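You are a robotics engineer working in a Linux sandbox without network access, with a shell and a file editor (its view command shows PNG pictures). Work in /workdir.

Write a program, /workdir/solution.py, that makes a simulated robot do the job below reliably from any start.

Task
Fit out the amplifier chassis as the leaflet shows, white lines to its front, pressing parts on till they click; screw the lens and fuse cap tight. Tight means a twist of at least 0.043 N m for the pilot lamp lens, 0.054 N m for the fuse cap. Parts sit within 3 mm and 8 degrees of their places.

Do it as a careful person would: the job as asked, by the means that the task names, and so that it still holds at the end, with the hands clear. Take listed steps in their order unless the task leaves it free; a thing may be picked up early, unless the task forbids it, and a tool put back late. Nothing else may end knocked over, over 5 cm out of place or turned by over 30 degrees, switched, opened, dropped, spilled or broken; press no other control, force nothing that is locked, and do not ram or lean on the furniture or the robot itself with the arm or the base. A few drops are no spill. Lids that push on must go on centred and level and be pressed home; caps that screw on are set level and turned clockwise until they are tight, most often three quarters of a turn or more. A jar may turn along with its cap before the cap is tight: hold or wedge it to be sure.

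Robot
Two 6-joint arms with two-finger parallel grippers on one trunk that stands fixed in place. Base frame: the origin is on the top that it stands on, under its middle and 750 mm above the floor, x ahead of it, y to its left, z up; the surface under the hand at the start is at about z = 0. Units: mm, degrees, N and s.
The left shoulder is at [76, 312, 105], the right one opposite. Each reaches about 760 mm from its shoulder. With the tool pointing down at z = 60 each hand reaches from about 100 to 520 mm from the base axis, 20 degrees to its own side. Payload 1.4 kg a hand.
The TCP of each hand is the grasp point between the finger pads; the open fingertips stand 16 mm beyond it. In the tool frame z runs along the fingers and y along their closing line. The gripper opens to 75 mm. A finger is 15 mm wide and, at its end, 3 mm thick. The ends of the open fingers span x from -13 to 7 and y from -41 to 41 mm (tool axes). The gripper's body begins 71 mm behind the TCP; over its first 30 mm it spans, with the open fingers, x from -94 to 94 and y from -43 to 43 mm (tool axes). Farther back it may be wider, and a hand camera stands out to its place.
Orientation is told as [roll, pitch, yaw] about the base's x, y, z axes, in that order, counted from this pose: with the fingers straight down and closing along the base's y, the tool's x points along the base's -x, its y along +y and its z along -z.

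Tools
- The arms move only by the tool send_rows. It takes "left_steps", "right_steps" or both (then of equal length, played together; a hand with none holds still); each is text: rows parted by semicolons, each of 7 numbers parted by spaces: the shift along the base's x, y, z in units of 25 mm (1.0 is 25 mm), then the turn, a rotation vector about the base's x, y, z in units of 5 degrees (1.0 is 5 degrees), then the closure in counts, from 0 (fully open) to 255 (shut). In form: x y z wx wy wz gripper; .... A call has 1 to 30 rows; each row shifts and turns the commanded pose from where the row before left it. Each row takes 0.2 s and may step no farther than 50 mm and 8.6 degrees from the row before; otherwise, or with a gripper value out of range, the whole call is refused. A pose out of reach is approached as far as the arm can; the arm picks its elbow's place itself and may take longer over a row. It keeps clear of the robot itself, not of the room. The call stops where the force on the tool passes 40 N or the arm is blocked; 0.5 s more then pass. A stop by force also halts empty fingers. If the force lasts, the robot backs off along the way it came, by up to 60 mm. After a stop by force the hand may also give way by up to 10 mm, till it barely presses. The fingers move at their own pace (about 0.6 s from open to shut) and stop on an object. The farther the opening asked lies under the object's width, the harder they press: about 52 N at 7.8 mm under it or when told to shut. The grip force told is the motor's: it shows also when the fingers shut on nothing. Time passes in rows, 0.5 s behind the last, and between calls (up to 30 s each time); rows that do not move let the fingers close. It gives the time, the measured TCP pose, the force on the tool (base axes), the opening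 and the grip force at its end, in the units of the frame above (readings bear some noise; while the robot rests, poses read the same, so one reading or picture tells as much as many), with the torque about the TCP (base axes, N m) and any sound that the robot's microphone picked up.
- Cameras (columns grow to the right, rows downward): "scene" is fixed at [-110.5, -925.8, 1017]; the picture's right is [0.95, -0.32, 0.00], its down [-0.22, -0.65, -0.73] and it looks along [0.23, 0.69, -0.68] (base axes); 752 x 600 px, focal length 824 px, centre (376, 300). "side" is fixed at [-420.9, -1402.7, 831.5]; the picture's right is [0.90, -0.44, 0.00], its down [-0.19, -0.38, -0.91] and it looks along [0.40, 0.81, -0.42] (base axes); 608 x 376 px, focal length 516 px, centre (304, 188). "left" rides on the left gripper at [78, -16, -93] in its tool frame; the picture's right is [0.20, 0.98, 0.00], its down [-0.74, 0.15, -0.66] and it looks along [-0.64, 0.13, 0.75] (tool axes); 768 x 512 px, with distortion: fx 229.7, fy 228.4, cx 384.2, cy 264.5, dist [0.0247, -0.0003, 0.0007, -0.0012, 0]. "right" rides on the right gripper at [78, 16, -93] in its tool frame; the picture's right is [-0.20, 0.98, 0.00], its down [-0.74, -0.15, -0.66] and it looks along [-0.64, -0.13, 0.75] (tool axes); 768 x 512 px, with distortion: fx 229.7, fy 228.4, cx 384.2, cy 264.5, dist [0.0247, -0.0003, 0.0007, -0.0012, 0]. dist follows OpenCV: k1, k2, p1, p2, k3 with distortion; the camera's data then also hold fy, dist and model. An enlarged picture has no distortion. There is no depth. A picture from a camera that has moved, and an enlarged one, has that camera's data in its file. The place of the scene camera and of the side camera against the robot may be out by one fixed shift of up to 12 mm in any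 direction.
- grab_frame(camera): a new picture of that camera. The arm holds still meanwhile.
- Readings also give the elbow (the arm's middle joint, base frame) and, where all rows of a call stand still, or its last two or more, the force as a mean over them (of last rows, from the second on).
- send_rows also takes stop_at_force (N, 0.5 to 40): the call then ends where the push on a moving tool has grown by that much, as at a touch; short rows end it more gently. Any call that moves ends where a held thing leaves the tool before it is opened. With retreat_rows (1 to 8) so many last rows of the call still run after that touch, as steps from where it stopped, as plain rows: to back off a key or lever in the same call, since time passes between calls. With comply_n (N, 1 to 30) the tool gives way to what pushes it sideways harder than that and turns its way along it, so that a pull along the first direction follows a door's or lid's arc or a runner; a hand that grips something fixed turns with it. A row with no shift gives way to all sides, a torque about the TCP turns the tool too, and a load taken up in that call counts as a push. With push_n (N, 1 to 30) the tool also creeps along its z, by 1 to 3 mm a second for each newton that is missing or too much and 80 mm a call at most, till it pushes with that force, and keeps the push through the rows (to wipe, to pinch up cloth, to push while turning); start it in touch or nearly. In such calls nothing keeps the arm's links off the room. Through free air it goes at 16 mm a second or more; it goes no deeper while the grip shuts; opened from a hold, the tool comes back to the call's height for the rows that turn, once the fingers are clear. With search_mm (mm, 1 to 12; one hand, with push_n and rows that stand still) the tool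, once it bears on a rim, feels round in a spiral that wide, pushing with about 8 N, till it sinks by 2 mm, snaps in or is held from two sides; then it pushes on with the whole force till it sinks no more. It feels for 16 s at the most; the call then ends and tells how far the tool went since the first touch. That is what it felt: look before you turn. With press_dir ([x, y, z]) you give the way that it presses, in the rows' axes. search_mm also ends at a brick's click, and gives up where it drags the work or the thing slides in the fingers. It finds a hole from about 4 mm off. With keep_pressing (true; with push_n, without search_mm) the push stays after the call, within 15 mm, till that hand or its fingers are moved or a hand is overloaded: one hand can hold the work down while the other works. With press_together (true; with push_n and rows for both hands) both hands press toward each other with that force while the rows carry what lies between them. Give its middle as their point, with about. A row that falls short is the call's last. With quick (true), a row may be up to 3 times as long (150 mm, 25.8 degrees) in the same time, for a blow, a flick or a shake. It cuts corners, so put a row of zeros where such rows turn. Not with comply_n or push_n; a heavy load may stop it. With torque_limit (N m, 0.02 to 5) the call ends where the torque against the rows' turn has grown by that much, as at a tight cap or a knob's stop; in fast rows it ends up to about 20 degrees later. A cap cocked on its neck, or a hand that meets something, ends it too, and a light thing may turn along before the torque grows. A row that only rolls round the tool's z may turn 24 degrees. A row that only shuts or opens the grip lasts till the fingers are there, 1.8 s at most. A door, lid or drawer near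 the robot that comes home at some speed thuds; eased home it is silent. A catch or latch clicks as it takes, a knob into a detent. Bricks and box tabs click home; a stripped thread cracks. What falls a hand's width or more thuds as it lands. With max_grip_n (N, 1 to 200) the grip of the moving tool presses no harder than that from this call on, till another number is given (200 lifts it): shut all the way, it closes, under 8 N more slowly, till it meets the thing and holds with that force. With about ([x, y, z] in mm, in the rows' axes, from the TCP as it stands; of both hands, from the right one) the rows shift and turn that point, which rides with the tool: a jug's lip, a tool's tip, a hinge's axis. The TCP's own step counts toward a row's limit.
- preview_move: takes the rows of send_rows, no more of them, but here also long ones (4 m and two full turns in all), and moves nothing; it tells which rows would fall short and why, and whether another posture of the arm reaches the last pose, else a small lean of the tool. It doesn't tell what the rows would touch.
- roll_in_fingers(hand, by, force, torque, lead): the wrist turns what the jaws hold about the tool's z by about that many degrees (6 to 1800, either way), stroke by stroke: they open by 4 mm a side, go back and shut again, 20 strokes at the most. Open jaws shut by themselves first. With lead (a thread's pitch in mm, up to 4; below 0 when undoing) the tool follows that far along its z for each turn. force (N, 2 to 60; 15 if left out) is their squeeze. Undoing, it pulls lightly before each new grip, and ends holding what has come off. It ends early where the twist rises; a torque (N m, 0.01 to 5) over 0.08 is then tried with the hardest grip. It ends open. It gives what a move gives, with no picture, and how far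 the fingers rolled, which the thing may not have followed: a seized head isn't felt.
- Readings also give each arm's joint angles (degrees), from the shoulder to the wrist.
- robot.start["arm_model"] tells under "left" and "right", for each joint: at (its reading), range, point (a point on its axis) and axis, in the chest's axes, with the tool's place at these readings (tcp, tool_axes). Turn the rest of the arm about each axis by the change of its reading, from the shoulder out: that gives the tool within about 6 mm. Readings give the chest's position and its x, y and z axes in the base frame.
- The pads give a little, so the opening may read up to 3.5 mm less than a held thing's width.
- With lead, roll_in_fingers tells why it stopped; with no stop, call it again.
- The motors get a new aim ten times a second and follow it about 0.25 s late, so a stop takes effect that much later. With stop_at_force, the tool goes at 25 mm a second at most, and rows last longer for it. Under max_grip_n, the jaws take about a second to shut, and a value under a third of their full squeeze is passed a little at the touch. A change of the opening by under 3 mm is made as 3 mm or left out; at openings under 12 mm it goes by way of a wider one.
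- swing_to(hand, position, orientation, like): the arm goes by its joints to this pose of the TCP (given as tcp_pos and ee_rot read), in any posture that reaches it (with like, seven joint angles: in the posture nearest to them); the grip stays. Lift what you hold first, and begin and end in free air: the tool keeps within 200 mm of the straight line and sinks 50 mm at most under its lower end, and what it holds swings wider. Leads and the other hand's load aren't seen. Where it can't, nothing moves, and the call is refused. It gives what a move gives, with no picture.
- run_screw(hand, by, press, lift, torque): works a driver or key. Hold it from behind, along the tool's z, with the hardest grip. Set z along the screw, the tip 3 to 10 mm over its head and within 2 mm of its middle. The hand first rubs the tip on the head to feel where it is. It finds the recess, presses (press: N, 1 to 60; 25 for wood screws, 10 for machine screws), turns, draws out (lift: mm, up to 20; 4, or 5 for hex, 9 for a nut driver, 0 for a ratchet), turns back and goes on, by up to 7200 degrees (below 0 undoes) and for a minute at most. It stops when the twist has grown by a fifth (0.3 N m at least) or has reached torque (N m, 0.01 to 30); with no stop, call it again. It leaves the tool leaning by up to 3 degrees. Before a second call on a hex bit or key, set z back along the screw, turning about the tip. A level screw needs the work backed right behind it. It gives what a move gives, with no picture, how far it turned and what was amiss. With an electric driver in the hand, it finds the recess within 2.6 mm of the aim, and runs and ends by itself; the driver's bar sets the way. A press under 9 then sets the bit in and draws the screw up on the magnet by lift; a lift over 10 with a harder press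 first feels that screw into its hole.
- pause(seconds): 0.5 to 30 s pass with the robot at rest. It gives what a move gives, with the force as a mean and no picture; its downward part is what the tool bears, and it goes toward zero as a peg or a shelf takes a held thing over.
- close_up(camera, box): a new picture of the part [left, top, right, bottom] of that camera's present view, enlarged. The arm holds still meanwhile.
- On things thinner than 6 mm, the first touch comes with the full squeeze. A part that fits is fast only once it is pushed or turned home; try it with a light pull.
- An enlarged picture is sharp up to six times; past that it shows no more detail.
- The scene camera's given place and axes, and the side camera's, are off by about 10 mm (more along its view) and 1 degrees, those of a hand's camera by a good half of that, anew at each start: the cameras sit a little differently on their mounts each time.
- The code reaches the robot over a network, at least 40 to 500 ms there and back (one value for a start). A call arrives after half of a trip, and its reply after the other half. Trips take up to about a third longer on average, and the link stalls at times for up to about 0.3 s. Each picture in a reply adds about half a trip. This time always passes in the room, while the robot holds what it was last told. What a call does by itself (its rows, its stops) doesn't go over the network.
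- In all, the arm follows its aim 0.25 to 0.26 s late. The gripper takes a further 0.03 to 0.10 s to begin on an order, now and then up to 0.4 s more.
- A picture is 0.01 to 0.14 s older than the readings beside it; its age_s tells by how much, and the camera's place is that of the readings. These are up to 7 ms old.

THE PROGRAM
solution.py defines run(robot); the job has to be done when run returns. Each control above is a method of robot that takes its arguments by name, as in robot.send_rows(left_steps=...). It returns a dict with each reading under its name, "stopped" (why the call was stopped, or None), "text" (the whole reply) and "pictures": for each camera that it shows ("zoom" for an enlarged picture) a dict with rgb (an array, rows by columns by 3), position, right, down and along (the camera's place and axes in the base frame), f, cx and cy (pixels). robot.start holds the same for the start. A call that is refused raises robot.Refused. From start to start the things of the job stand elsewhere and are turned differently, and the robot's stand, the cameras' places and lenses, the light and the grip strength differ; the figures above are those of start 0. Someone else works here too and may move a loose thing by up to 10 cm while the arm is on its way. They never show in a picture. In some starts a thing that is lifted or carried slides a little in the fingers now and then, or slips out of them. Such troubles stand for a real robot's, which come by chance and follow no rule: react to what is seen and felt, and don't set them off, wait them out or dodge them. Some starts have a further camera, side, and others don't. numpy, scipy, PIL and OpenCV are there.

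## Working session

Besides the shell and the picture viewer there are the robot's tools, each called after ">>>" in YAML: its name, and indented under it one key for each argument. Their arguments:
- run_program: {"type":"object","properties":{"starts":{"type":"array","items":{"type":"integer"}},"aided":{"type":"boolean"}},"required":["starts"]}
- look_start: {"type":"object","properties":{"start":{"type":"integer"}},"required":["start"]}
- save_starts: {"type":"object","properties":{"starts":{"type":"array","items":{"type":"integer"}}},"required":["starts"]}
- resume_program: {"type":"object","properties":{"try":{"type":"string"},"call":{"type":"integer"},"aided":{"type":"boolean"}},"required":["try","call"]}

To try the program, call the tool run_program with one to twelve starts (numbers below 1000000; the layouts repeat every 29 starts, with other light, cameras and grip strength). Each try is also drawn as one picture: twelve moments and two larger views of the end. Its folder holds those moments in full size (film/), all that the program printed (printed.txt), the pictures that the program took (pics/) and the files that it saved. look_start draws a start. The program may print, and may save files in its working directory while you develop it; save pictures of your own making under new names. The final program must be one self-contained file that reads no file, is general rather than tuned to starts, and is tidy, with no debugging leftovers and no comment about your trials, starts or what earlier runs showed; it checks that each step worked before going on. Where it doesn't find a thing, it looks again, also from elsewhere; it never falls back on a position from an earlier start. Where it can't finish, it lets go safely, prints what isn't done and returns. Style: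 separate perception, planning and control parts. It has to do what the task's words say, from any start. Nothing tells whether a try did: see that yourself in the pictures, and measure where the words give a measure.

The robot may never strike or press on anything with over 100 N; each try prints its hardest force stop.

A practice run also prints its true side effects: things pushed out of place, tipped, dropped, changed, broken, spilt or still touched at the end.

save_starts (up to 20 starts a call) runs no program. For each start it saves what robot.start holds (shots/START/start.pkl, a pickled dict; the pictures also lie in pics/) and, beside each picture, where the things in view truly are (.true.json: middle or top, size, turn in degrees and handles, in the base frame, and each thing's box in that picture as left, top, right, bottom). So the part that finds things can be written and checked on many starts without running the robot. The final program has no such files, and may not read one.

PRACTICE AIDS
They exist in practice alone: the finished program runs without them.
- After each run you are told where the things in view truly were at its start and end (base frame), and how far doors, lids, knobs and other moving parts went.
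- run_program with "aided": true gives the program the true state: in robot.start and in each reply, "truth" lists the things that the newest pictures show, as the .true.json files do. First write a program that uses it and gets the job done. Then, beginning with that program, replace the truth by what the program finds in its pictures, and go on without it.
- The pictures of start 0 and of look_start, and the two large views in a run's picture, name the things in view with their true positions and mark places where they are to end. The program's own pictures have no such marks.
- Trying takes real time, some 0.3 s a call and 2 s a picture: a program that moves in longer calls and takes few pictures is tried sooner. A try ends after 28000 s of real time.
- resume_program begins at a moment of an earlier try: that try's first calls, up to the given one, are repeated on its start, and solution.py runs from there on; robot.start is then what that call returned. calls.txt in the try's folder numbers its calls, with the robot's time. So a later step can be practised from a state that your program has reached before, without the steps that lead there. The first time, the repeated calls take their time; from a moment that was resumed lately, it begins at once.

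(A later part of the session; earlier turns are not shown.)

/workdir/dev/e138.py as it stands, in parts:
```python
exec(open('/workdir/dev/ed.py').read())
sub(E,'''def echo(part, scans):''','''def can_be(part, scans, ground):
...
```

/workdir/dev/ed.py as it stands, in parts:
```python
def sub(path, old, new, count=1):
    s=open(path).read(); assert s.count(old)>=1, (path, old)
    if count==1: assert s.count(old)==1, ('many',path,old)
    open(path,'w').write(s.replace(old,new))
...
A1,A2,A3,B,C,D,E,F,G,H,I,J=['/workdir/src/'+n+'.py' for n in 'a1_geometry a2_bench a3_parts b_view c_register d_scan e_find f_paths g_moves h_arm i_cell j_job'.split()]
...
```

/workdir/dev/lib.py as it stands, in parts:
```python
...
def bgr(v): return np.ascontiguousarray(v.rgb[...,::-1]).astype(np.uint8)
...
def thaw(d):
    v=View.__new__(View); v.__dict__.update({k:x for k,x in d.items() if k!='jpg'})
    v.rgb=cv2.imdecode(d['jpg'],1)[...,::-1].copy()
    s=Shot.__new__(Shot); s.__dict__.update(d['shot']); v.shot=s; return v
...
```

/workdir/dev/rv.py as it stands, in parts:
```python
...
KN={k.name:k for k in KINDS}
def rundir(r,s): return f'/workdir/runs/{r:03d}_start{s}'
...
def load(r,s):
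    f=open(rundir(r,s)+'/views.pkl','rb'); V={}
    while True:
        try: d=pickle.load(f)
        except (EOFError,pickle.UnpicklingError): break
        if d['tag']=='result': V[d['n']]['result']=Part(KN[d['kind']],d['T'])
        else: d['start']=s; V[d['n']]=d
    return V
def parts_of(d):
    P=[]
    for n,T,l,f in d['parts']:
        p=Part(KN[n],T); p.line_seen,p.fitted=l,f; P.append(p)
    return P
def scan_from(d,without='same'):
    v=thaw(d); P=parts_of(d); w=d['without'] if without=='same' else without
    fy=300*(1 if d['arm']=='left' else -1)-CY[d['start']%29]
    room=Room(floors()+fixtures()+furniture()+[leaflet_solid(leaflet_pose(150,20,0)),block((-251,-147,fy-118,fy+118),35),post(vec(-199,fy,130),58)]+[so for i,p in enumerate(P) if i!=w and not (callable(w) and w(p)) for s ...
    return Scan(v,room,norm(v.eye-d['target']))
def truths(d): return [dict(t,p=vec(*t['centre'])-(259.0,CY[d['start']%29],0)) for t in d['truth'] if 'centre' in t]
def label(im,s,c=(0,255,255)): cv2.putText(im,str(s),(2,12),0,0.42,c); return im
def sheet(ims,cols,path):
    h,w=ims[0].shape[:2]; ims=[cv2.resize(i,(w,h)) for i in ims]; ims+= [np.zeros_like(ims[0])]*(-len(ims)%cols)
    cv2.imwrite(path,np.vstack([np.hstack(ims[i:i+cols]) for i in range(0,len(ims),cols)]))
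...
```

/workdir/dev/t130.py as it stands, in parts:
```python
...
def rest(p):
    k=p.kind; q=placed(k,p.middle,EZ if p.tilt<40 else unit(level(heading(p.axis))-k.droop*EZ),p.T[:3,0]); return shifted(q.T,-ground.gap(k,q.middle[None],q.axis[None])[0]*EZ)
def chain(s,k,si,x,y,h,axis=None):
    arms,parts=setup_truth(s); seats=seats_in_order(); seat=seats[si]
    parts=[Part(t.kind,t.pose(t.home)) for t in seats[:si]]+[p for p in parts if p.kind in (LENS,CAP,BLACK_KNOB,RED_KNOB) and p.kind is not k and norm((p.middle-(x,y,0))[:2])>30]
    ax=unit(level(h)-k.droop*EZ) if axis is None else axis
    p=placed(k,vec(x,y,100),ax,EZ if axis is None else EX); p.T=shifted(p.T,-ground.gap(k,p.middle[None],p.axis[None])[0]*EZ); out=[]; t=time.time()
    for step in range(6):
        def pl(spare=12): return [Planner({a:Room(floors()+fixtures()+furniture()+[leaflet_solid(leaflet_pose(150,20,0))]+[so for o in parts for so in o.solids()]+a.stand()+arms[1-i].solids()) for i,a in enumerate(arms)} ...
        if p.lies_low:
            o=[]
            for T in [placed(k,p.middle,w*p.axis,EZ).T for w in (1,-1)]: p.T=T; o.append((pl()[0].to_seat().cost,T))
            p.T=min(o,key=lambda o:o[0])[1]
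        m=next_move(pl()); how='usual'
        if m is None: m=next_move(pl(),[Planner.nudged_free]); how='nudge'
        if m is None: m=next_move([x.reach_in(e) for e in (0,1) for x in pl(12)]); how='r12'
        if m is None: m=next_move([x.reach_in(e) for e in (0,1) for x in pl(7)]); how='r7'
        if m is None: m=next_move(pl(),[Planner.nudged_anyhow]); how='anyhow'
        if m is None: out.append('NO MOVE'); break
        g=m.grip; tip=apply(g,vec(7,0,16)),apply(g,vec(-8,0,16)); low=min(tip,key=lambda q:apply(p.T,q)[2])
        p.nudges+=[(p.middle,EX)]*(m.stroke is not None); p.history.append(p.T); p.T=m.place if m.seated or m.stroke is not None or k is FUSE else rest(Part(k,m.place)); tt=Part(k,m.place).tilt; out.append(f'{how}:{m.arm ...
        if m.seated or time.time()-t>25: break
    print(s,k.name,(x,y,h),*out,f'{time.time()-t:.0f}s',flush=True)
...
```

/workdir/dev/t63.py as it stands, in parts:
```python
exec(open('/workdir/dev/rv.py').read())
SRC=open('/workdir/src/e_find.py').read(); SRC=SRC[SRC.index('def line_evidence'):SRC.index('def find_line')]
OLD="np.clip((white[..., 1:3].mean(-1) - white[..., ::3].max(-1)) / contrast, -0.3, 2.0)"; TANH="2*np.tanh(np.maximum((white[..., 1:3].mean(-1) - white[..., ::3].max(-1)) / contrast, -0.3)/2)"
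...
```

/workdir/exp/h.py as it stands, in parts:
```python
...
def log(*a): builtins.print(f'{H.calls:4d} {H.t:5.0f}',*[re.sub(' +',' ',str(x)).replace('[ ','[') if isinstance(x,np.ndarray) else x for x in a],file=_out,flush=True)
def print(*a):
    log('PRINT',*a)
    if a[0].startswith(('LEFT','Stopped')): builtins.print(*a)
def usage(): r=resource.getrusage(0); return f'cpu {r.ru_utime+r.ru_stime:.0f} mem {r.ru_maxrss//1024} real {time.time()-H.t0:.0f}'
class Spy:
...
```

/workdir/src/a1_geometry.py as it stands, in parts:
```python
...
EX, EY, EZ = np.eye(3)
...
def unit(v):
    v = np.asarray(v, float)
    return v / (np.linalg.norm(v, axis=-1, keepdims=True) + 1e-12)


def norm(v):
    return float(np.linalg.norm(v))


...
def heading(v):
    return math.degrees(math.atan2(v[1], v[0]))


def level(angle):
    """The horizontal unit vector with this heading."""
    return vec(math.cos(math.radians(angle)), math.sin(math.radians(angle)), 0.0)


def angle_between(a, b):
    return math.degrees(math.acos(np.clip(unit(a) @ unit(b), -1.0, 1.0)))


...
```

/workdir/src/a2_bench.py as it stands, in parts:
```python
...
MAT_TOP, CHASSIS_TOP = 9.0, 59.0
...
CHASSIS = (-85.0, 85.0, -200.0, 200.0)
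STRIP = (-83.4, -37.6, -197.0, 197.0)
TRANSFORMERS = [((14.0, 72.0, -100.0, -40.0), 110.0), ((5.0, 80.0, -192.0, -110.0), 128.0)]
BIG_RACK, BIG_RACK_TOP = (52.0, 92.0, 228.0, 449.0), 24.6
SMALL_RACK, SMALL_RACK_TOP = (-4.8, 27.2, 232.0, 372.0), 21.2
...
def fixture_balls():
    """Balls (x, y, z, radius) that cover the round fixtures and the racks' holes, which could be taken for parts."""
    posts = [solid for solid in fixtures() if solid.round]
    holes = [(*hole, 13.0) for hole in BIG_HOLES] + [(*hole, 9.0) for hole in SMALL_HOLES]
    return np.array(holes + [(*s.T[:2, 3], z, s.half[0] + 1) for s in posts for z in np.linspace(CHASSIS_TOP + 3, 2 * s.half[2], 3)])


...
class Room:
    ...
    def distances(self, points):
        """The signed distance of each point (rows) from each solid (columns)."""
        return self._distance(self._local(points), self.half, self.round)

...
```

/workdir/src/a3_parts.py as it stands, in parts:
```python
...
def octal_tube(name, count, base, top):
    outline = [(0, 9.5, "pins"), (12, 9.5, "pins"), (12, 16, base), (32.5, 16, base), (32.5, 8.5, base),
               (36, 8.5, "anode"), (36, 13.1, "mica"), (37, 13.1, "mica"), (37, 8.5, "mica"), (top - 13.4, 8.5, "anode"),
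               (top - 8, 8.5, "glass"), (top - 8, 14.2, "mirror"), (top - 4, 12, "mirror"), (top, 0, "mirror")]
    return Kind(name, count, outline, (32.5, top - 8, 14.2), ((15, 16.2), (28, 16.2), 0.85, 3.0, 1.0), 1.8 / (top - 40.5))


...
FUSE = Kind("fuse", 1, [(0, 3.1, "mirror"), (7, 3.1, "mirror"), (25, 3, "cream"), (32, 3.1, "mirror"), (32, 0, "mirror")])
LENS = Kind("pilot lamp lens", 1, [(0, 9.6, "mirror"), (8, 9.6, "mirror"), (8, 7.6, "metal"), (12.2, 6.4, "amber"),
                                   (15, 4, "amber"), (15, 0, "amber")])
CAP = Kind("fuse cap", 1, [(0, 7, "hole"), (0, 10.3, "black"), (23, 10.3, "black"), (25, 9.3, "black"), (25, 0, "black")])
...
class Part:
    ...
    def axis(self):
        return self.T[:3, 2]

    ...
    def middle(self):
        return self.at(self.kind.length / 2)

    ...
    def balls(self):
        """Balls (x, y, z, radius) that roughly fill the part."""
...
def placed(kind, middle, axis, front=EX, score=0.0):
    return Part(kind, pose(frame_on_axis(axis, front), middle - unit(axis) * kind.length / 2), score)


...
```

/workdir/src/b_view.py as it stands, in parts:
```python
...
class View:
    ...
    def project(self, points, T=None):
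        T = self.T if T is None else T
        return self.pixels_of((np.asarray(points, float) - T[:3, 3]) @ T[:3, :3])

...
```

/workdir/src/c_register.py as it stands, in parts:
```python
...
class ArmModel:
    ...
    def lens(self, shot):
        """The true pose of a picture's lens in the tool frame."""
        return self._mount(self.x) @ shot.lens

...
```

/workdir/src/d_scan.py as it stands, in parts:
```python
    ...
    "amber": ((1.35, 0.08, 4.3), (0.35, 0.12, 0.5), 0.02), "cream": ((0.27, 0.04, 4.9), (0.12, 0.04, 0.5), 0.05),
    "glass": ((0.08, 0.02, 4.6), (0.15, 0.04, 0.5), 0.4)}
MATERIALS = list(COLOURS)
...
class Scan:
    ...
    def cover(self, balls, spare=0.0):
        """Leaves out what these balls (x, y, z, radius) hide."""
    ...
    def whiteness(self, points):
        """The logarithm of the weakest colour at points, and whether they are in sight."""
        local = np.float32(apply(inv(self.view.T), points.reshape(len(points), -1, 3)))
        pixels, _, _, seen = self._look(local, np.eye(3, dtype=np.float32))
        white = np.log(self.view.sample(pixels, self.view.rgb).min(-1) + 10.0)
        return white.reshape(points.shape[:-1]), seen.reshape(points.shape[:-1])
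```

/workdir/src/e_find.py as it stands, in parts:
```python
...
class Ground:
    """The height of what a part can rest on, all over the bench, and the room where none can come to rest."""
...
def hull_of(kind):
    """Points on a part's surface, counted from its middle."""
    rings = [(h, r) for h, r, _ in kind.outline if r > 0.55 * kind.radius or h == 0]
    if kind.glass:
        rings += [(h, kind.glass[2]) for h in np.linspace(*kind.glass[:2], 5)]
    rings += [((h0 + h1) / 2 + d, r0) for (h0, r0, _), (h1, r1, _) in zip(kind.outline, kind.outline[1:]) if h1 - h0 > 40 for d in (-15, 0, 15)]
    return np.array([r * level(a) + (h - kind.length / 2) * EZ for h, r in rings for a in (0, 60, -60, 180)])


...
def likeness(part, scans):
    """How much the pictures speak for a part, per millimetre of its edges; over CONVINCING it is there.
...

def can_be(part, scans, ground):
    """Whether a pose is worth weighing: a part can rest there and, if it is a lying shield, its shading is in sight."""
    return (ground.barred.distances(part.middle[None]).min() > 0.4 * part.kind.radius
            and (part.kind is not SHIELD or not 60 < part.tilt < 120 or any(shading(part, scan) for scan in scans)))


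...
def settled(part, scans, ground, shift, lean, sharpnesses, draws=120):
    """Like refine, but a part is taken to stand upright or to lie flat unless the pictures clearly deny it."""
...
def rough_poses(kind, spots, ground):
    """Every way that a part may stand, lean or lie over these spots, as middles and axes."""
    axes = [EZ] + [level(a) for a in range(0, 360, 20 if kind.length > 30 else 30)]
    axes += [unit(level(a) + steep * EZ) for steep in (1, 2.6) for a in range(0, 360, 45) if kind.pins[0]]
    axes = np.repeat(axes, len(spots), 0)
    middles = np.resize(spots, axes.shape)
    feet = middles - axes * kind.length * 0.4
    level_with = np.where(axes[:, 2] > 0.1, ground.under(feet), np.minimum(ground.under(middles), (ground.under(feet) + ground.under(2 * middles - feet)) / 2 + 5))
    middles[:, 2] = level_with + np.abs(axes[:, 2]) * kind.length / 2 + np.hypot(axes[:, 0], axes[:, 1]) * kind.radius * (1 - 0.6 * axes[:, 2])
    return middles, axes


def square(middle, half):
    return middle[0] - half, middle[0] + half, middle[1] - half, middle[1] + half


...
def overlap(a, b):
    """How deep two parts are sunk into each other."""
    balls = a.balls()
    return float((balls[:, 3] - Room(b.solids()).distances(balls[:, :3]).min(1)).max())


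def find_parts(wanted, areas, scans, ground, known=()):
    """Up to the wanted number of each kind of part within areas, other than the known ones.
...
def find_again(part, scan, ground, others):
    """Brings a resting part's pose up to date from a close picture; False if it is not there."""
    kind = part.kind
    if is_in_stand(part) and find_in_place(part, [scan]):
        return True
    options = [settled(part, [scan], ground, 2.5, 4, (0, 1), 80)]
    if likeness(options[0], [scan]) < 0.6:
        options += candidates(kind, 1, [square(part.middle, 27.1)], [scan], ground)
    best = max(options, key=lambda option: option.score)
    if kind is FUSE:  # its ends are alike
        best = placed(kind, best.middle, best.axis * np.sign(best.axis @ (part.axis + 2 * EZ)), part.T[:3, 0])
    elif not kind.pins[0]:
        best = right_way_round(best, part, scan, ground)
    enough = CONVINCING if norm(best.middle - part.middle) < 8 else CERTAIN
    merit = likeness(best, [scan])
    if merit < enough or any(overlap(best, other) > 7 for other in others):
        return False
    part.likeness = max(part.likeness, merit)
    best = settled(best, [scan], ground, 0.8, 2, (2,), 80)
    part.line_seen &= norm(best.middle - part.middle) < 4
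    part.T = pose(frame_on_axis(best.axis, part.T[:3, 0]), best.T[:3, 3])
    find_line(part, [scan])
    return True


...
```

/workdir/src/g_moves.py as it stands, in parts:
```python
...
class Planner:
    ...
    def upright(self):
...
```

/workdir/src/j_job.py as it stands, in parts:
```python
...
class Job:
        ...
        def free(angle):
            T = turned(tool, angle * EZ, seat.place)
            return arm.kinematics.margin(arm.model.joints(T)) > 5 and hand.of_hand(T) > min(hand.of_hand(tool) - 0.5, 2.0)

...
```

```bash
cd /workdir && cat dev/ed.py | head -20 && python - <<'E'
exec(open('/workdir/dev/ed.py').read())
sub('/workdir/src/a2_bench.py','''STRIP = (-83.4, -37.6, -197.0, 197.0)
''','''STRIP = (-83.4, -37.6, -197.0, 197.0)
LETTERING_END = -72.0  # the white words on the strip reach from its front edge up to this x
''')
sub('/workdir/src/e_find.py','''def can_be(part, scans, ground):
    """Whether a pose is worth weighing: a part can rest there and, if it is a lying shield, its shading is in sight."""
    return (ground.barred.distances(part.middle[None]).min() > 0.4 * part.kind.radius
''','''def is_lettering(part):
    """Whether a pose is that of a fuse in line with the words on the strip, which look like one."""
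    x, _, z = part.middle
    return part.lies_low and abs(part.axis[1]) > 0.7 and x < LETTERING_END and z > CHASSIS_TOP - 3


def can_be(part, scans, ground):
    """Whether a pose is worth weighing: a part can rest there and, if it is a lying shield, its shading is in sight."""
    return (ground.barred.distances(part.middle[None]).min() > 0.4 * part.kind.radius and not is_lettering(part)
''')
sub('/workdir/src/e_find.py','''    if merit < enough or any(overlap(best, other) > 7 for other in others):''','''    if merit < enough or is_lettering(best) or any(overlap(best, other) > 7 for other in others):''')
E
cat > dev/t131.py <<'E'
exec(open('/workdir/dev/rv.py').read())
import re
ground=Ground()
kind=KN[sys.argv[1]]; tn={'fuse':'fuse','pilot lamp lens':'lens'}[kind.name]
for s in map(int,sys.argv[2:]):
    L=open(rundir(44,s)+'/log.txt').read().split('\n'); spans=[]; a=None
    for l in L:
        if 'LET FALL' in l and kind.name[:9] in l and (kind is not FUSE or 'fuse cap' not in l): a=int(l.split()[0])
        if 'RESULT' in l and a: spans.append((a,int(l.split()[0]))); a=None
    V=load(44,s); cnt=0
    for n,d in V.items():
        if not any(a<=d['call']<=b for a,b in spans) or d['tag']!='scan': continue
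        ts=[t for t in truths(d) if (t['name'].split(' (')[0].strip() in('fuse','glass fuse') if kind is FUSE else 'lens' in t['name'])]
        if not ts: continue
        t=ts[0]; sc=scan_from(d,lambda p:p.kind is kind)
        if not sc.whiteness(t['p'][None,None]+np.zeros((1,2,3)))[1].all(): continue
        known=[p for p in parts_of(d) if p.kind is not kind]
        for b in [p.balls() for p in known]+[fixture_balls()]: sc.cover(b)
        f=find_parts({kind:1},[square(t['p'],70)],[sc],ground,known)
        ang=angle_between(sc.view.eye-t['p'],EZ)
        tp=placed(kind,t['p'],EZ if t['tilt']<90 else -EZ)
        print(s,n,f"true {t['p'].round()} t{t['tilt']} view {ang:.0f} d{norm(sc.view.eye-t['p']):.0f}",f'liketrue {likeness(settled(tp,[sc],ground,1.5,0,(1,2),60),[sc]):.2f}' if t['tilt']%180==0 else '',[f'{(p.middle-t["p"]).round()} t{p.tilt:.0f} l{p.likeness:.2f} s{p.score:.0f}' for p in f],flush=True)
        cnt+=1
        if cnt>=7: break
E
python - <<'E'
exec(open('/workdir/dev/rv.py').read())
V=load(44,300); print({t['name'] for d in V.values() for t in d['truth']})
E
```

```text
def sub(path, old, new, count=1):
    s=open(path).read(); assert s.count(old)>=1, (path, old)
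    if count==1: assert s.count(old)==1, ('many',path,old)
    open(path,'w').write(s.replace(old,new))
def between(path, a, b, new):
    s=open(path).read(); i=s.index(a); j=s.index(b,i) if b else len(s)
    open(path,'w').write(s[:i]+new+s[j:])
A1,A2,A3,B,C,D,E,F,G,H,I,J=['/workdir/src/'+n+'.py' for n in 'a1_geometry a2_bench a3_parts b_view c_register d_scan e_find f_paths g_moves h_arm i_cell j_job'.split()]
HH='/workdir/exp/h.py'
{'mains fuse', 'preamp tube', 'amplifier knob', 'fuse cap', 'power tube', 'rectifier tube', 'pilot lamp lens', 'filter capacitor', 'tube shield'}
```

```bash
cd /workdir && sed -i "s/in('fuse','glass fuse')/=='mains fuse'/" dev/t131.py && (timeout 280 python dev/t131.py fuse 300 301 303 304 > /tmp/a.txt 2>&1 & timeout 280 python dev/t131.py fuse 307 310 311 > /tmp/b.txt 2>&1; wait; cat /tmp/a.txt /tmp/b.txt)
```

```text
300 18 true [ -32. -129.   75.] t0 view 1 d235 liketrue 0.04 []
300 19 true [ -32. -129.   75.] t0 view 44 d199 liketrue 0.36 ['[ 0.  0. -0.] t0 l0.52 s39']
300 20 true [ -32. -129.   75.] t0 view 79 d211 liketrue 0.34 ['[-1. -7. -0.] t0 l0.43 s29']
300 21 true [ -32. -129.   75.] t0 view 13 d241 liketrue 0.28 []
300 22 true [ -32. -129.   75.] t0 view 13 d242 liketrue 0.24 ['[-47.  30.   0.] t0 l0.39 s15']
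300 23 true [ -32. -129.   75.] t0 view 8 d239 liketrue 0.07 []
300 25 true [ -32. -129.   75.] t0 view 28 d256 liketrue 0.21 ['[ 1. -3. -0.] t0 l0.40 s19']
301 18 true [-60. 217.  25.] t0 view 2 d229 liketrue 0.53 []
301 19 true [-60. 217.  25.] t0 view 34 d206 liketrue 0.30 ['[-0. -1.  0.] t0 l0.71 s44']
301 21 true [-60. 217.  25.] t0 view 1 d228 liketrue 0.49 []
301 22 true [-60. 217.  25.] t0 view 25 d180 liketrue 0.37 ['[ 0. -0. -0.] t0 l0.70 s40']
301 23 true [-60. 217.  25.] t0 view 48 d215 liketrue 0.60 ['[ 7. -0.  0.] t0 l0.75 s40']
301 24 true [-60. 217.  25.] t0 view 24 d250 liketrue 0.50 ['[-70. -52. -24.] t74 l0.44 s16']
301 27 true [-60. 217.  25.] t0 view 26 d243 liketrue 0.24 ['[ 0. -0. -0.] t0 l0.66 s32']
303 18 true [-101.  -60.   25.] t0 view 2 d220 liketrue 0.44 []
303 20 true [-101.  -60.   25.] t0 view 34 d227 liketrue 0.51 ['[ -0. -24.  -8.] t107 l0.72 s42']
303 22 true [-101.  -60.   25.] t0 view 34 d227 liketrue 0.59 ['[ -4. -27.  -7.] t67 l0.68 s40']
303 23 true [-101.  -60.   25.] t0 view 39 d223 liketrue 0.58 ['[-10. -47.  -7.] t66 l0.73 s39']
303 24 true [-101.  -60.   25.] t0 view 1 d219 liketrue 0.48 []
303 25 true [-101.  -60.   25.] t0 view 59 d171 liketrue 0.32 ['[-2. 21. -7.] t111 l0.80 s45']
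303 26 true [-101.  -60.   25.] t0 view 36 d156 liketrue 0.45 ['[-0.  1.  0.] t0 l0.71 s46']
304 18 true [-28. -69.  75.] t0 view 1 d210 liketrue 0.12 []
304 22 true [-28. -69.  75.] t0 view 2 d212 liketrue 0.19 []
304 23 true [-28. -69.  75.] t0 view 13 d220 liketrue 0.20 []
304 26 true [-28. -69.  75.] t0 view 26 d249 liketrue 0.21 []
304 29 true [-28. -68.  75.] t0 view 75 d269 liketrue 0.09 ['[-53.  47.  -1.] t0 l0.46 s18']
304 31 true [-28. -68.  75.] t0 view 61 d312 liketrue 0.24 []
304 33 true [-28. -68.  75.] t0 view 69 d269 liketrue 0.31 []
307 18 true [-35. -80.  75.] t0 view 2 d221 liketrue 0.35 []
307 22 true [-35. -80.  75.] t0 view 1 d225 liketrue 0.34 []
307 23 true [-35. -80.  75.] t0 view 58 d202 liketrue 0.37 ['[ 0.  1. -0.] t0 l0.55 s37']
307 24 true [-35. -80.  75.] t0 view 28 d171 liketrue 0.21 ['[-0.  1.  0.] t0 l0.60 s37']
307 25 true [-35. -80.  75.] t0 view 11 d227 liketrue 0.31 []
307 26 true [-35. -80.  75.] t0 view 74 d124 liketrue 0.37 ['[-1. -2.  0.] t0 l0.48 s31']
307 28 true [-35. -80.  75.] t0 view 57 d137 liketrue 0.42 ['[ 0.  0. -0.] t0 l0.53 s38']
310 18 true [-88. 171.  25.] t0 view 2 d227 liketrue 0.47 []
310 19 true [-88. 171.  25.] t0 view 26 d251 liketrue 0.17 ['[-0. -0.  0.] t0 l0.74 s33']
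310 20 true [-88. 171.  25.] t0 view 34 d237 liketrue 0.42 []
310 24 true [-88. 171.  25.] t0 view 2 d227 liketrue 0.49 []
310 25 true [-88. 171.  25.] t0 view 14 d233 liketrue 0.75 ['[ 60.  46. -13.] t90 l0.35 s36']
310 26 true [-88. 171.  25.] t0 view 39 d248 liketrue 0.48 ['[50. 65. -2.] t95 l0.32 s26']
310 27 true [-88. 171.  25.] t0 view 13 d234 liketrue 0.60 []
311 18 true [ -57. -223.   25.] t0 view 2 d219 liketrue 0.39 []
311 19 true [ -57. -223.   25.] t0 view 50 d181 liketrue 0.28 ['[ 12.   8. -13.] t90 l0.55 s36']
311 20 true [ -57. -223.   25.] t0 view 58 d155 liketrue 0.41 ['[ 1. -1.  0.] t0 l0.65 s46']
311 22 true [ -57. -223.   25.] t0 view 18 d197 liketrue 0.34 []
311 23 true [ -57. -223.   25.] t0 view 4 d224 liketrue 0.41 []
311 24 true [ -57. -223.   25.] t0 view 2 d223 liketrue 0.38 []
311 25 true [ -57. -223.   25.] t0 view 23 d241 liketrue 0.27 []
```

```bash
cd /workdir && (timeout 280 python dev/t131.py "pilot lamp lens" 302 303 306 > /tmp/a.txt 2>&1 & timeout 280 python dev/t131.py "pilot lamp lens" 309 310 311 > /tmp/b.txt 2>&1; wait; cat /tmp/a.txt /tmp/b.txt); timeout 200 python dev/t130.py other
```

```text
302 56 true [ -36. -229.   17.] t139 view 5 d242  []
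302 57 true [ -36. -229.   17.] t139 view 31 d186  ['[ 4.  2. -0.] t127 l0.45 s30']
302 58 true [ -36. -229.   17.] t139 view 11 d166  ['[ 3.  1. -1.] t0 l0.46 s38']
302 59 true [ -36. -229.   17.] t139 view 32 d145  ['[ 35. -64.   4.] t70 l0.56 s41']
302 60 true [ -36. -229.   17.] t139 view 1 d241  []
302 61 true [ -36. -229.   17.] t139 view 6 d240  []
302 62 true [ -36. -229.   17.] t139 view 18 d249  ['[ 1. -1. -0.] t0 l0.41 s38']
303 47 true [ -1. -61.  67.] t180 view 8 d228 liketrue 0.29 ['[ 1.  1. -1.] t0 l0.32 s36']
303 48 true [ -1. -61.  67.] t180 view 30 d177 liketrue 0.36 ['[ 3. -0. -1.] t0 l0.34 s30']
303 51 true [ -23. -438.   28.] t154 view 6 d149  ['[ -0.  -3. -12.] t0 l0.57 s61']
303 52 true [ -22. -434.   17.] t180 view 30 d158 liketrue 0.42 ['[ 2. -2.  1.] t36 l0.61 s59']
303 53 true [ -22. -434.   17.] t180 view 24 d178 liketrue 0.43 ['[-1.  2. -1.] t0 l0.59 s50']
303 54 true [ -22. -434.   17.] t180 view 33 d162 liketrue 0.50 ['[ 3.  3. -0.] t0 l0.66 s56']
303 55 true [ -93. -294.   33.] t179 view 38 d142  ['[  2.  15. -13.] t47 l0.46 s48']
306 60 true [ -59. -143.   68.] t90 view 6 d232  ['[ 0. -1.  1.] t90 l0.47 s38']
306 61 true [ -59. -143.   68.] t90 view 43 d184  ['[-7. -1.  2.] t63 l0.39 s41']
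306 62 true [ -59. -143.   68.] t90 view 30 d161  ['[0. 0. 0.] t90 l0.61 s38']
306 63 true [ -58. -129.   67.] t139 view 32 d142  ['[-3. -1.  4.] t33 l0.62 s72']
306 64 true [ -58. -129.   67.] t139 view 32 d157  ['[-3. -1. -0.] t109 l0.52 s33']
306 65 true [ -58. -129.   67.] t139 view 26 d153  ['[-4. -1.  0.] t107 l0.59 s34']
306 66 true [ -22. -243.   38.] t156 view 52 d122  ['[  8. -32. -20.] t90 l0.70 s47']
309 21 true [ -87. -257.   17.] t139 view 8 d243  ['[-1.  2. -0.] t0 l0.36 s33']
309 22 true [ -87. -257.   17.] t139 view 44 d189  ['[2. 4. 1.] t98 l0.59 s41']
309 23 true [ -87. -257.   17.] t139 view 32 d181  ['[-0. -1.  1.] t111 l0.59 s35']
309 24 true [ -87. -257.   17.] t139 view 33 d162  ['[ 2. -1. -0.] t107 l0.74 s49']
309 25 true [ -87. -257.   17.] t139 view 68 d165  ['[  3. -14.  -0.] t90 l0.73 s53']
309 26 true [ -87. -257.   17.] t139 view 68 d165  ['[  8. -10.   1.] t90 l0.71 s46']
309 27 true [ -87. -257.   17.] t139 view 31 d176  ['[27. 57. 52.] t73 l0.58 s46']
310 75 true [ -14. -280.   17.] t139 view 8 d239  ['[-1.  3. -1.] t0 l0.38 s31']
310 76 true [ -14. -280.   17.] t139 view 31 d186  ['[ 1.  1. -0.] t137 l0.79 s54']
310 77 true [ -14. -280.   17.] t139 view 27 d183  ['[-3. -3. -1.] t0 l0.33 s28']
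310 78 true [ -14. -280.   17.] t139 view 16 d245  ['[-0.  3. -0.] t0 l0.32 s33']
310 79 true [ -14. -280.   17.] t139 view 0 d186  []
310 80 true [ -14. -280.   17.] t139 view 32 d182  ['[2. 0. 1.] t122 l0.66 s38']
310 81 true [ -14. -280.   17.] t139 view 18 d245  ['[-0. -0. -0.] t0 l0.47 s47']
311 82 true [-149. -259.    8.] t139 view 21 d258  []
311 83 true [-149. -259.    8.] t139 view 22 d257  []
311 86 true [-149. -259.    8.] t139 view 19 d218  []
311 89 true [-149. -259.    8.] t139 view 17 d244  []
311 91 true [-149. -259.    8.] t139 view 33 d272  []
311 92 true [-149. -259.    8.] t139 view 22 d259  []
311 93 true [-149. -259.    8.] t139 view 22 d256  []
0 black knob (-40, -280, 30) usual:r60 L105 h10>[ -35 -275   19]t99 usual:r51 L90 h23>[-20 -65  68]t22 usual:l21 L0 h7>[-65 310  18]t0 usual:l6 L0 h7>SEAT 3s
0 black knob (-40, -280, 200) usual:r63 L105 h11>[ -35 -275   19]t99 usual:l62 L78 h23>[ 40 175  68]t22 usual:l20 L0 h7>[-50 355  18]t0 usual:l6 L0 h7>SEAT 3s
0 black knob (-40, -280, 0) usual:l66 L135 h13>[-95 400  19]t107 usual:l26 L66 h17>[-50 385  18]t22 usual:l6 L0 h7>SEAT 3s
0 fuse cap (-40, -280, 30) usual:r25 L90 h21>[-20 -65  72]t22 usual:r5 L0 h12>SEAT 1s
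0 fuse cap (-40, -280, 200) usual:r29 L78 h15>[ -20 -185   72]t22 usual:r5 L0 h12>SEAT 1s
0 fuse cap (-40, -280, 0) usual:r45 L135 h17>[ -50 -260   19]t110 usual:r25 L78 h17>[-20 -65  72]t22 usual:r5 L0 h12>SEAT 4s
0 pilot lamp lens (-40, -280, 30) usual:r46 L90 h11>[  10 -350   19]t90 usual:r39 L57 h11>[ -80 -230   17]t22 usual:l21 L0 h2>SEAT 4s
0 pilot lamp lens (-40, -280, 200) usual:r45 L90 h12>[  -5 -305   19]t90 usual:r40 L57 h11>[ -50 -290   17]t22 usual:r24 L0 h2>SEAT 5s
0 pilot lamp lens (-40, -280, 0) r12:r58 L135 h10>[  -5 -305   19]t109 usual:r42 L78 h13>[-20 -80  67]t22 usual:l19 L0 h2>SEAT 8s
```

```bash
cd /workdir && cat > dev/t132.py <<'E'
exec(open('/workdir/dev/rv.py').read())
ims=[]
for s,ns in ((302,(56,57,58,59)),(303,(47,48,52,53,54)),(306,(60,62,63,64,65)),(309,(21,22,24)),(310,(75,76,77,80)),(311,(82,86,91)),(305,None),(307,None)):
    V=load(44,s)
    if ns is None: ns=[n for n,d in V.items() if d.get('without') is not None and d['parts'][d['without']][0]=='pilot lamp lens'][:4]
    for n in ns:
        d=V[n]; t=[t for t in truths(d) if 'lens' in t['name']]
        if not t: continue
        t=t[0]; v=thaw(d); c=v.project(t['p']); r=int(17*v.f[0]/norm(v.eye-t['p']))
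        im=cv2.getRectSubPix(bgr(v),(2*r,2*r),tuple(map(float,c))); im=cv2.resize(im,(140,140),interpolation=cv2.INTER_CUBIC)
        ims.append(label(im,f"{s}.{n} t{t['tilt']} v{angle_between(v.eye-t['p'],EZ):.0f}"))
sheet(ims,8,'/workdir/v/lens.png')
E
python dev/t132.py
```

```text
(no output)
```

View /workdir/v/lens.png

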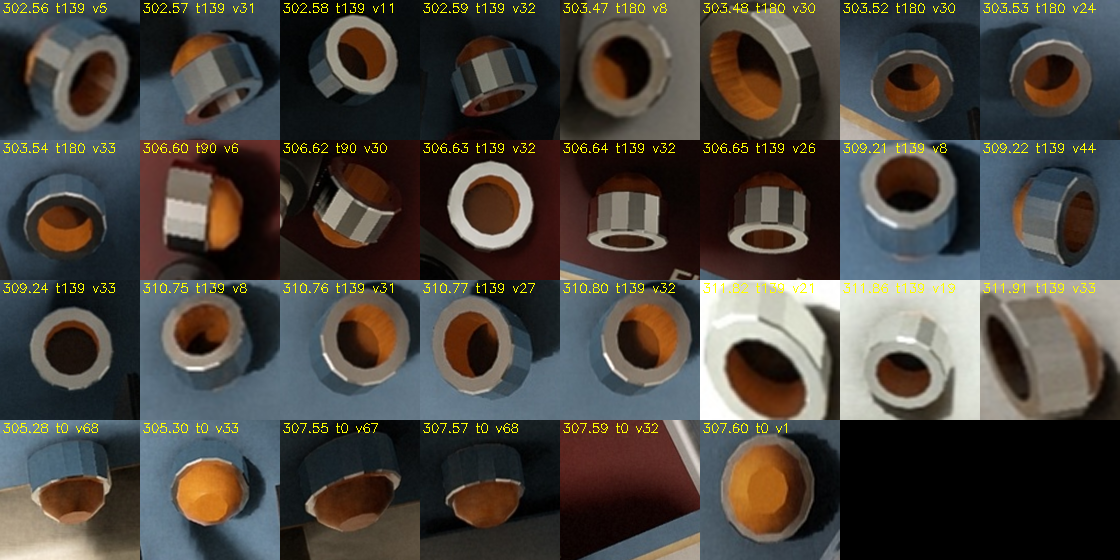

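```bash
cd /workdir && cp -r src bak/src_19a && grep -n "droop" src/*.py dev/fake.py exp/*.py | cut -c1-170; grep -n "^def level" -B1 -A5 src/a1_geometry.py; ls runs | awk -F_ '{print $1}' | sort | uniq -c | tail -22 | tr '\n' ' '; ls runs/*/views.pkl | awk -F/ '{print $2}' | awk -F_ '{print $1}' | uniq -c | tr '\n' ' '
```

```text
src/a3_parts.py:17:    droop: the slope of its axis as it lies."""
src/a3_parts.py:19:    def __init__(self, name, count, outline, glass=None, line=None, droop=0.0, bar=None):
src/a3_parts.py:21:        self.line, self.bar, self.droop = line, bar, droop
src/a3_parts.py:45:    return Kind(name, count, outline, line=((18.5, 1), (18.5, 7.6), 0.6, 1.56, 0.7), droop=0.15, bar=(18.5, 4.3, 3.0, 1.8))
src/e_find.py:115:    if abs(free.tilt - 90 - 57 * kind.droop) < 12:
src/e_find.py:116:        true = placed(kind, free.middle, level(heading(free.axis)) - kind.droop * EZ, EZ)
src/g_moves.py:340:                axis = unit(level(angle) - kind.droop * EZ)
53-
54:def level(angle):
55-    """The horizontal unit vector with this heading."""
56-    return vec(math.cos(math.radians(angle)), math.sin(math.radians(angle)), 0.0)
57-
58-
59-def angle_between(a, b):
      4 023      12 024       2 025       1 026      12 027      11 028      12 029      12 030      12 031       5 032      12 033      12 034      12 035       1 036       1 037      12 038      12 039       9 040      10 041       8 042      12 043      12 044      12 024       2 025       1 026      12 027      11 028      12 029      12 030      12 031       5 032      12 033      12 034       9 040      10 041       8 042      12 044 
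```

```bash
cd /workdir && python - <<'E'
exec(open('/workdir/dev/ed.py').read())
sub(A1,'''def angle_between(a, b):''','''def tilted(angle, tilt):
    """The unit vector with this heading, tilted so far from upright."""
    return level(angle) * math.sin(math.radians(tilt)) + EZ * math.cos(math.radians(tilt))


def angle_between(a, b):''')
sub(A3,'''    droop: the slope of its axis as it lies."""''','''    rests: the tilt of its axis as it lies, and any further one that it may slump to."""''')
sub(A3,'glass=None, line=None, droop=0.0, bar=None):','glass=None, line=None, rests=(90,), bar=None):')
sub(A3,'self.line, self.bar, self.droop = line, bar, droop','self.line, self.bar, self.rests = line, bar, rests')
sub(A3,'0.85, 3.0, 1.0), 1.8 / (top - 40.5))','0.85, 3.0, 1.0), (90 + 103 / (top - 40.5),))')
sub(A3,'droop=0.15,','rests=(98.5,),')
sub(A3,'''[(0, 9.6, "mirror"), (8, 9.6, "mirror"), (8, 7.6, "metal"), (12.2, 6.4, "amber"),
                                   (15, 4, "amber"), (15, 0, "amber")])''','''[(0, 6.3, "bore"), (0, 9.6, "metal"), (8, 9.6, "mirror"), (8, 7.6, "metal"),
                                   (12.2, 6.4, "amber"), (15, 4, "amber"), (15, 0, "amber")], rests=(90, 139))''')
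sub(D,'''    "glass": ((0.08, 0.02, 4.6), (0.15, 0.04, 0.5), 0.4)}''','''    "glass": ((0.08, 0.02, 4.6), (0.15, 0.04, 0.5), 0.4), "bore": ((0.95, 0.02, 3.6), (0.5, 0.12, 0.55), 0.02)}''')
sub(E,'if r > 0.55 * kind.radius or h == 0]','if r > 0.55 * kind.radius or r and h in (0, kind.length)]')
sub(E,'''    if abs(free.tilt - 90 - 57 * kind.droop) < 12:
        true = placed(kind, free.middle, level(heading(free.axis)) - kind.droop * EZ, EZ)
''','''    rest = min(kind.rests, key=lambda tilt: abs(tilt - free.tilt))
    if abs(free.tilt - rest) < 12 * len(kind.rests):
        true = placed(kind, free.middle, tilted(heading(free.axis), rest), EZ)
''')
sub(E,'''    axes = [EZ] + [level(a) for a in range(0, 360, 20 if kind.length > 30 else 30)]
''','''    axes = [EZ] + [tilted(a, tilt) for tilt in (90, *kind.rests[1:]) for a in range(0, 360, 20 if kind.length > 30 else 30)]
''')
sub(E,'''    middles[:, 2] = level_with + np.abs(axes[:, 2]) * kind.length / 2 + np.hypot(axes[:, 0], axes[:, 1]) * kind.radius * (1 - 0.6 * axes[:, 2])
''','''    steep = np.abs(axes[:, 2])
    middles[:, 2] = level_with + steep * kind.length / 2 + np.hypot(axes[:, 0], axes[:, 1]) * kind.radius * (1 - 0.6 * steep)
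''')
sub(G,'axis = unit(level(angle) - kind.droop * EZ)','axis = tilted(angle, kind.rests[0])')
E
sed -i 's/unit(level(heading(p.axis))-k.droop\*EZ)/tilted(heading(p.axis),min(k.rests,key=lambda t:abs(t-p.tilt)))/; s/ax=unit(level(h)-k.droop\*EZ)/ax=tilted(h,k.rests[0])/' dev/t130.py
(timeout 280 python dev/t131.py "pilot lamp lens" 302 303 306 > /tmp/a.txt 2>&1 & timeout 280 python dev/t131.py "pilot lamp lens" 309 310 311 > /tmp/b.txt 2>&1; wait; cat /tmp/a.txt /tmp/b.txt)
```

```text
302 56 true [ -36. -229.   17.] t139 view 5 d242  ['[-0.  0.  1.] t139 l0.62 s60']
302 57 true [ -36. -229.   17.] t139 view 31 d186  ['[0. 0. 0.] t139 l0.48 s45']
302 58 true [ -36. -229.   17.] t139 view 11 d166  ['[0. 1. 0.] t139 l0.73 s85']
302 59 true [ -36. -229.   17.] t139 view 32 d145  ['[-0.  0.  1.] t139 l0.63 s69']
302 60 true [ -36. -229.   17.] t139 view 1 d241  ['[-0. -2.  1.] t139 l0.53 s49']
302 61 true [ -36. -229.   17.] t139 view 6 d240  ['[ 0. -0.  1.] t139 l0.56 s57']
302 62 true [ -36. -229.   17.] t139 view 18 d249  ['[ 1. -1. -0.] t0 l0.41 s38']
303 47 true [ -1. -61.  67.] t180 view 8 d228 liketrue 0.29 ['[ 1.  1. -1.] t0 l0.32 s36']
303 48 true [ -1. -61.  67.] t180 view 30 d177 liketrue 0.36 ['[ 3. -0. -1.] t0 l0.34 s30']
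303 51 true [ -23. -438.   28.] t154 view 6 d149  ['[ 36. -18. -11.] t90 l0.73 s100']
303 52 true [ -22. -434.   17.] t180 view 30 d158 liketrue 0.42 ['[ 2. -2.  1.] t36 l0.61 s59']
303 53 true [ -22. -434.   17.] t180 view 24 d178 liketrue 0.47 ['[ 0.  0. -2.] t180 l0.80 s66']
303 54 true [ -22. -434.   17.] t180 view 33 d162 liketrue 0.50 ['[ 3.  3. -0.] t0 l0.66 s56']
303 55 true [ -93. -294.   33.] t179 view 38 d142  ['[ 34.  45. -12.] t72 l0.61 s75']
306 60 true [ -59. -143.   68.] t90 view 6 d232  []
306 61 true [ -59. -143.   68.] t90 view 43 d184  ['[-1. -0.  1.] t90 l0.73 s67']
306 62 true [ -59. -143.   68.] t90 view 30 d161  ['[-1. -0.  1.] t90 l0.64 s50']
306 63 true [ -58. -129.   67.] t139 view 32 d142  ['[-2. -1. -1.] t0 l0.50 s46']
306 64 true [ -58. -129.   67.] t139 view 32 d157  ['[1. 0. 1.] t139 l0.60 s65']
306 65 true [ -58. -129.   67.] t139 view 26 d153  ['[0. 0. 0.] t139 l0.72 s75']
306 66 true [ -22. -243.   38.] t156 view 52 d122  ['[  8. -31. -20.] t90 l0.54 s47']
309 21 true [ -87. -257.   17.] t139 view 8 d243  ['[-1.  2. -0.] t0 l0.36 s33']
309 22 true [ -87. -257.   17.] t139 view 44 d189  ['[2. 0. 0.] t139 l0.74 s68']
309 23 true [ -87. -257.   17.] t139 view 32 d181  ['[ 1. -0.  0.] t139 l0.78 s83']
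309 24 true [ -87. -257.   17.] t139 view 33 d162  ['[-23. -61.   1.] t70 l0.67 s82']
309 25 true [ -87. -257.   17.] t139 view 68 d165  ['[ 0. -2. -0.] t139 l0.78 s85']
309 26 true [ -87. -257.   17.] t139 view 68 d165  ['[ 4. -7.  1.] t90 l0.66 s66']
309 27 true [ -87. -257.   17.] t139 view 31 d176  ['[ 0.  0. -0.] t139 l0.45 s43']
310 75 true [ -14. -280.   17.] t139 view 8 d239  ['[ 1.  0. -0.] t139 l0.69 s67']
310 76 true [ -14. -280.   17.] t139 view 31 d186  ['[ 1.  1. -0.] t139 l0.81 s89']
310 77 true [ -14. -280.   17.] t139 view 27 d183  ['[ 0. -1. -2.] t139 l0.73 s79']
310 78 true [ -14. -280.   17.] t139 view 16 d245  ['[ 1.  0. -0.] t139 l0.69 s64']
310 79 true [ -14. -280.   17.] t139 view 0 d186  ['[0. 1. 0.] t139 l0.67 s67']
310 80 true [ -14. -280.   17.] t139 view 32 d182  ['[ 0.  1. -0.] t139 l0.82 s89']
310 81 true [ -14. -280.   17.] t139 view 18 d245  ['[-0. -1. -0.] t139 l0.78 s73']
311 82 true [-149. -259.    8.] t139 view 21 d258  ['[0. 1. 0.] t139 l0.54 s57']
311 83 true [-149. -259.    8.] t139 view 22 d257  ['[0. 1. 0.] t139 l0.57 s64']
311 86 true [-149. -259.    8.] t139 view 19 d218  ['[11. -2.  0.] t127 l0.40 s36']
311 89 true [-149. -259.    8.] t139 view 17 d244  ['[-60.  11.   1.] t86 l0.46 s56']
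311 91 true [-149. -259.    8.] t139 view 33 d272  ['[0. 1. 0.] t139 l0.36 s34']
311 92 true [-149. -259.    8.] t139 view 22 d259  ['[-1.  0. -1.] t133 l0.57 s61']
311 93 true [-149. -259.    8.] t139 view 22 d256  ['[ 0. -1.  0.] t149 l0.45 s37']
```

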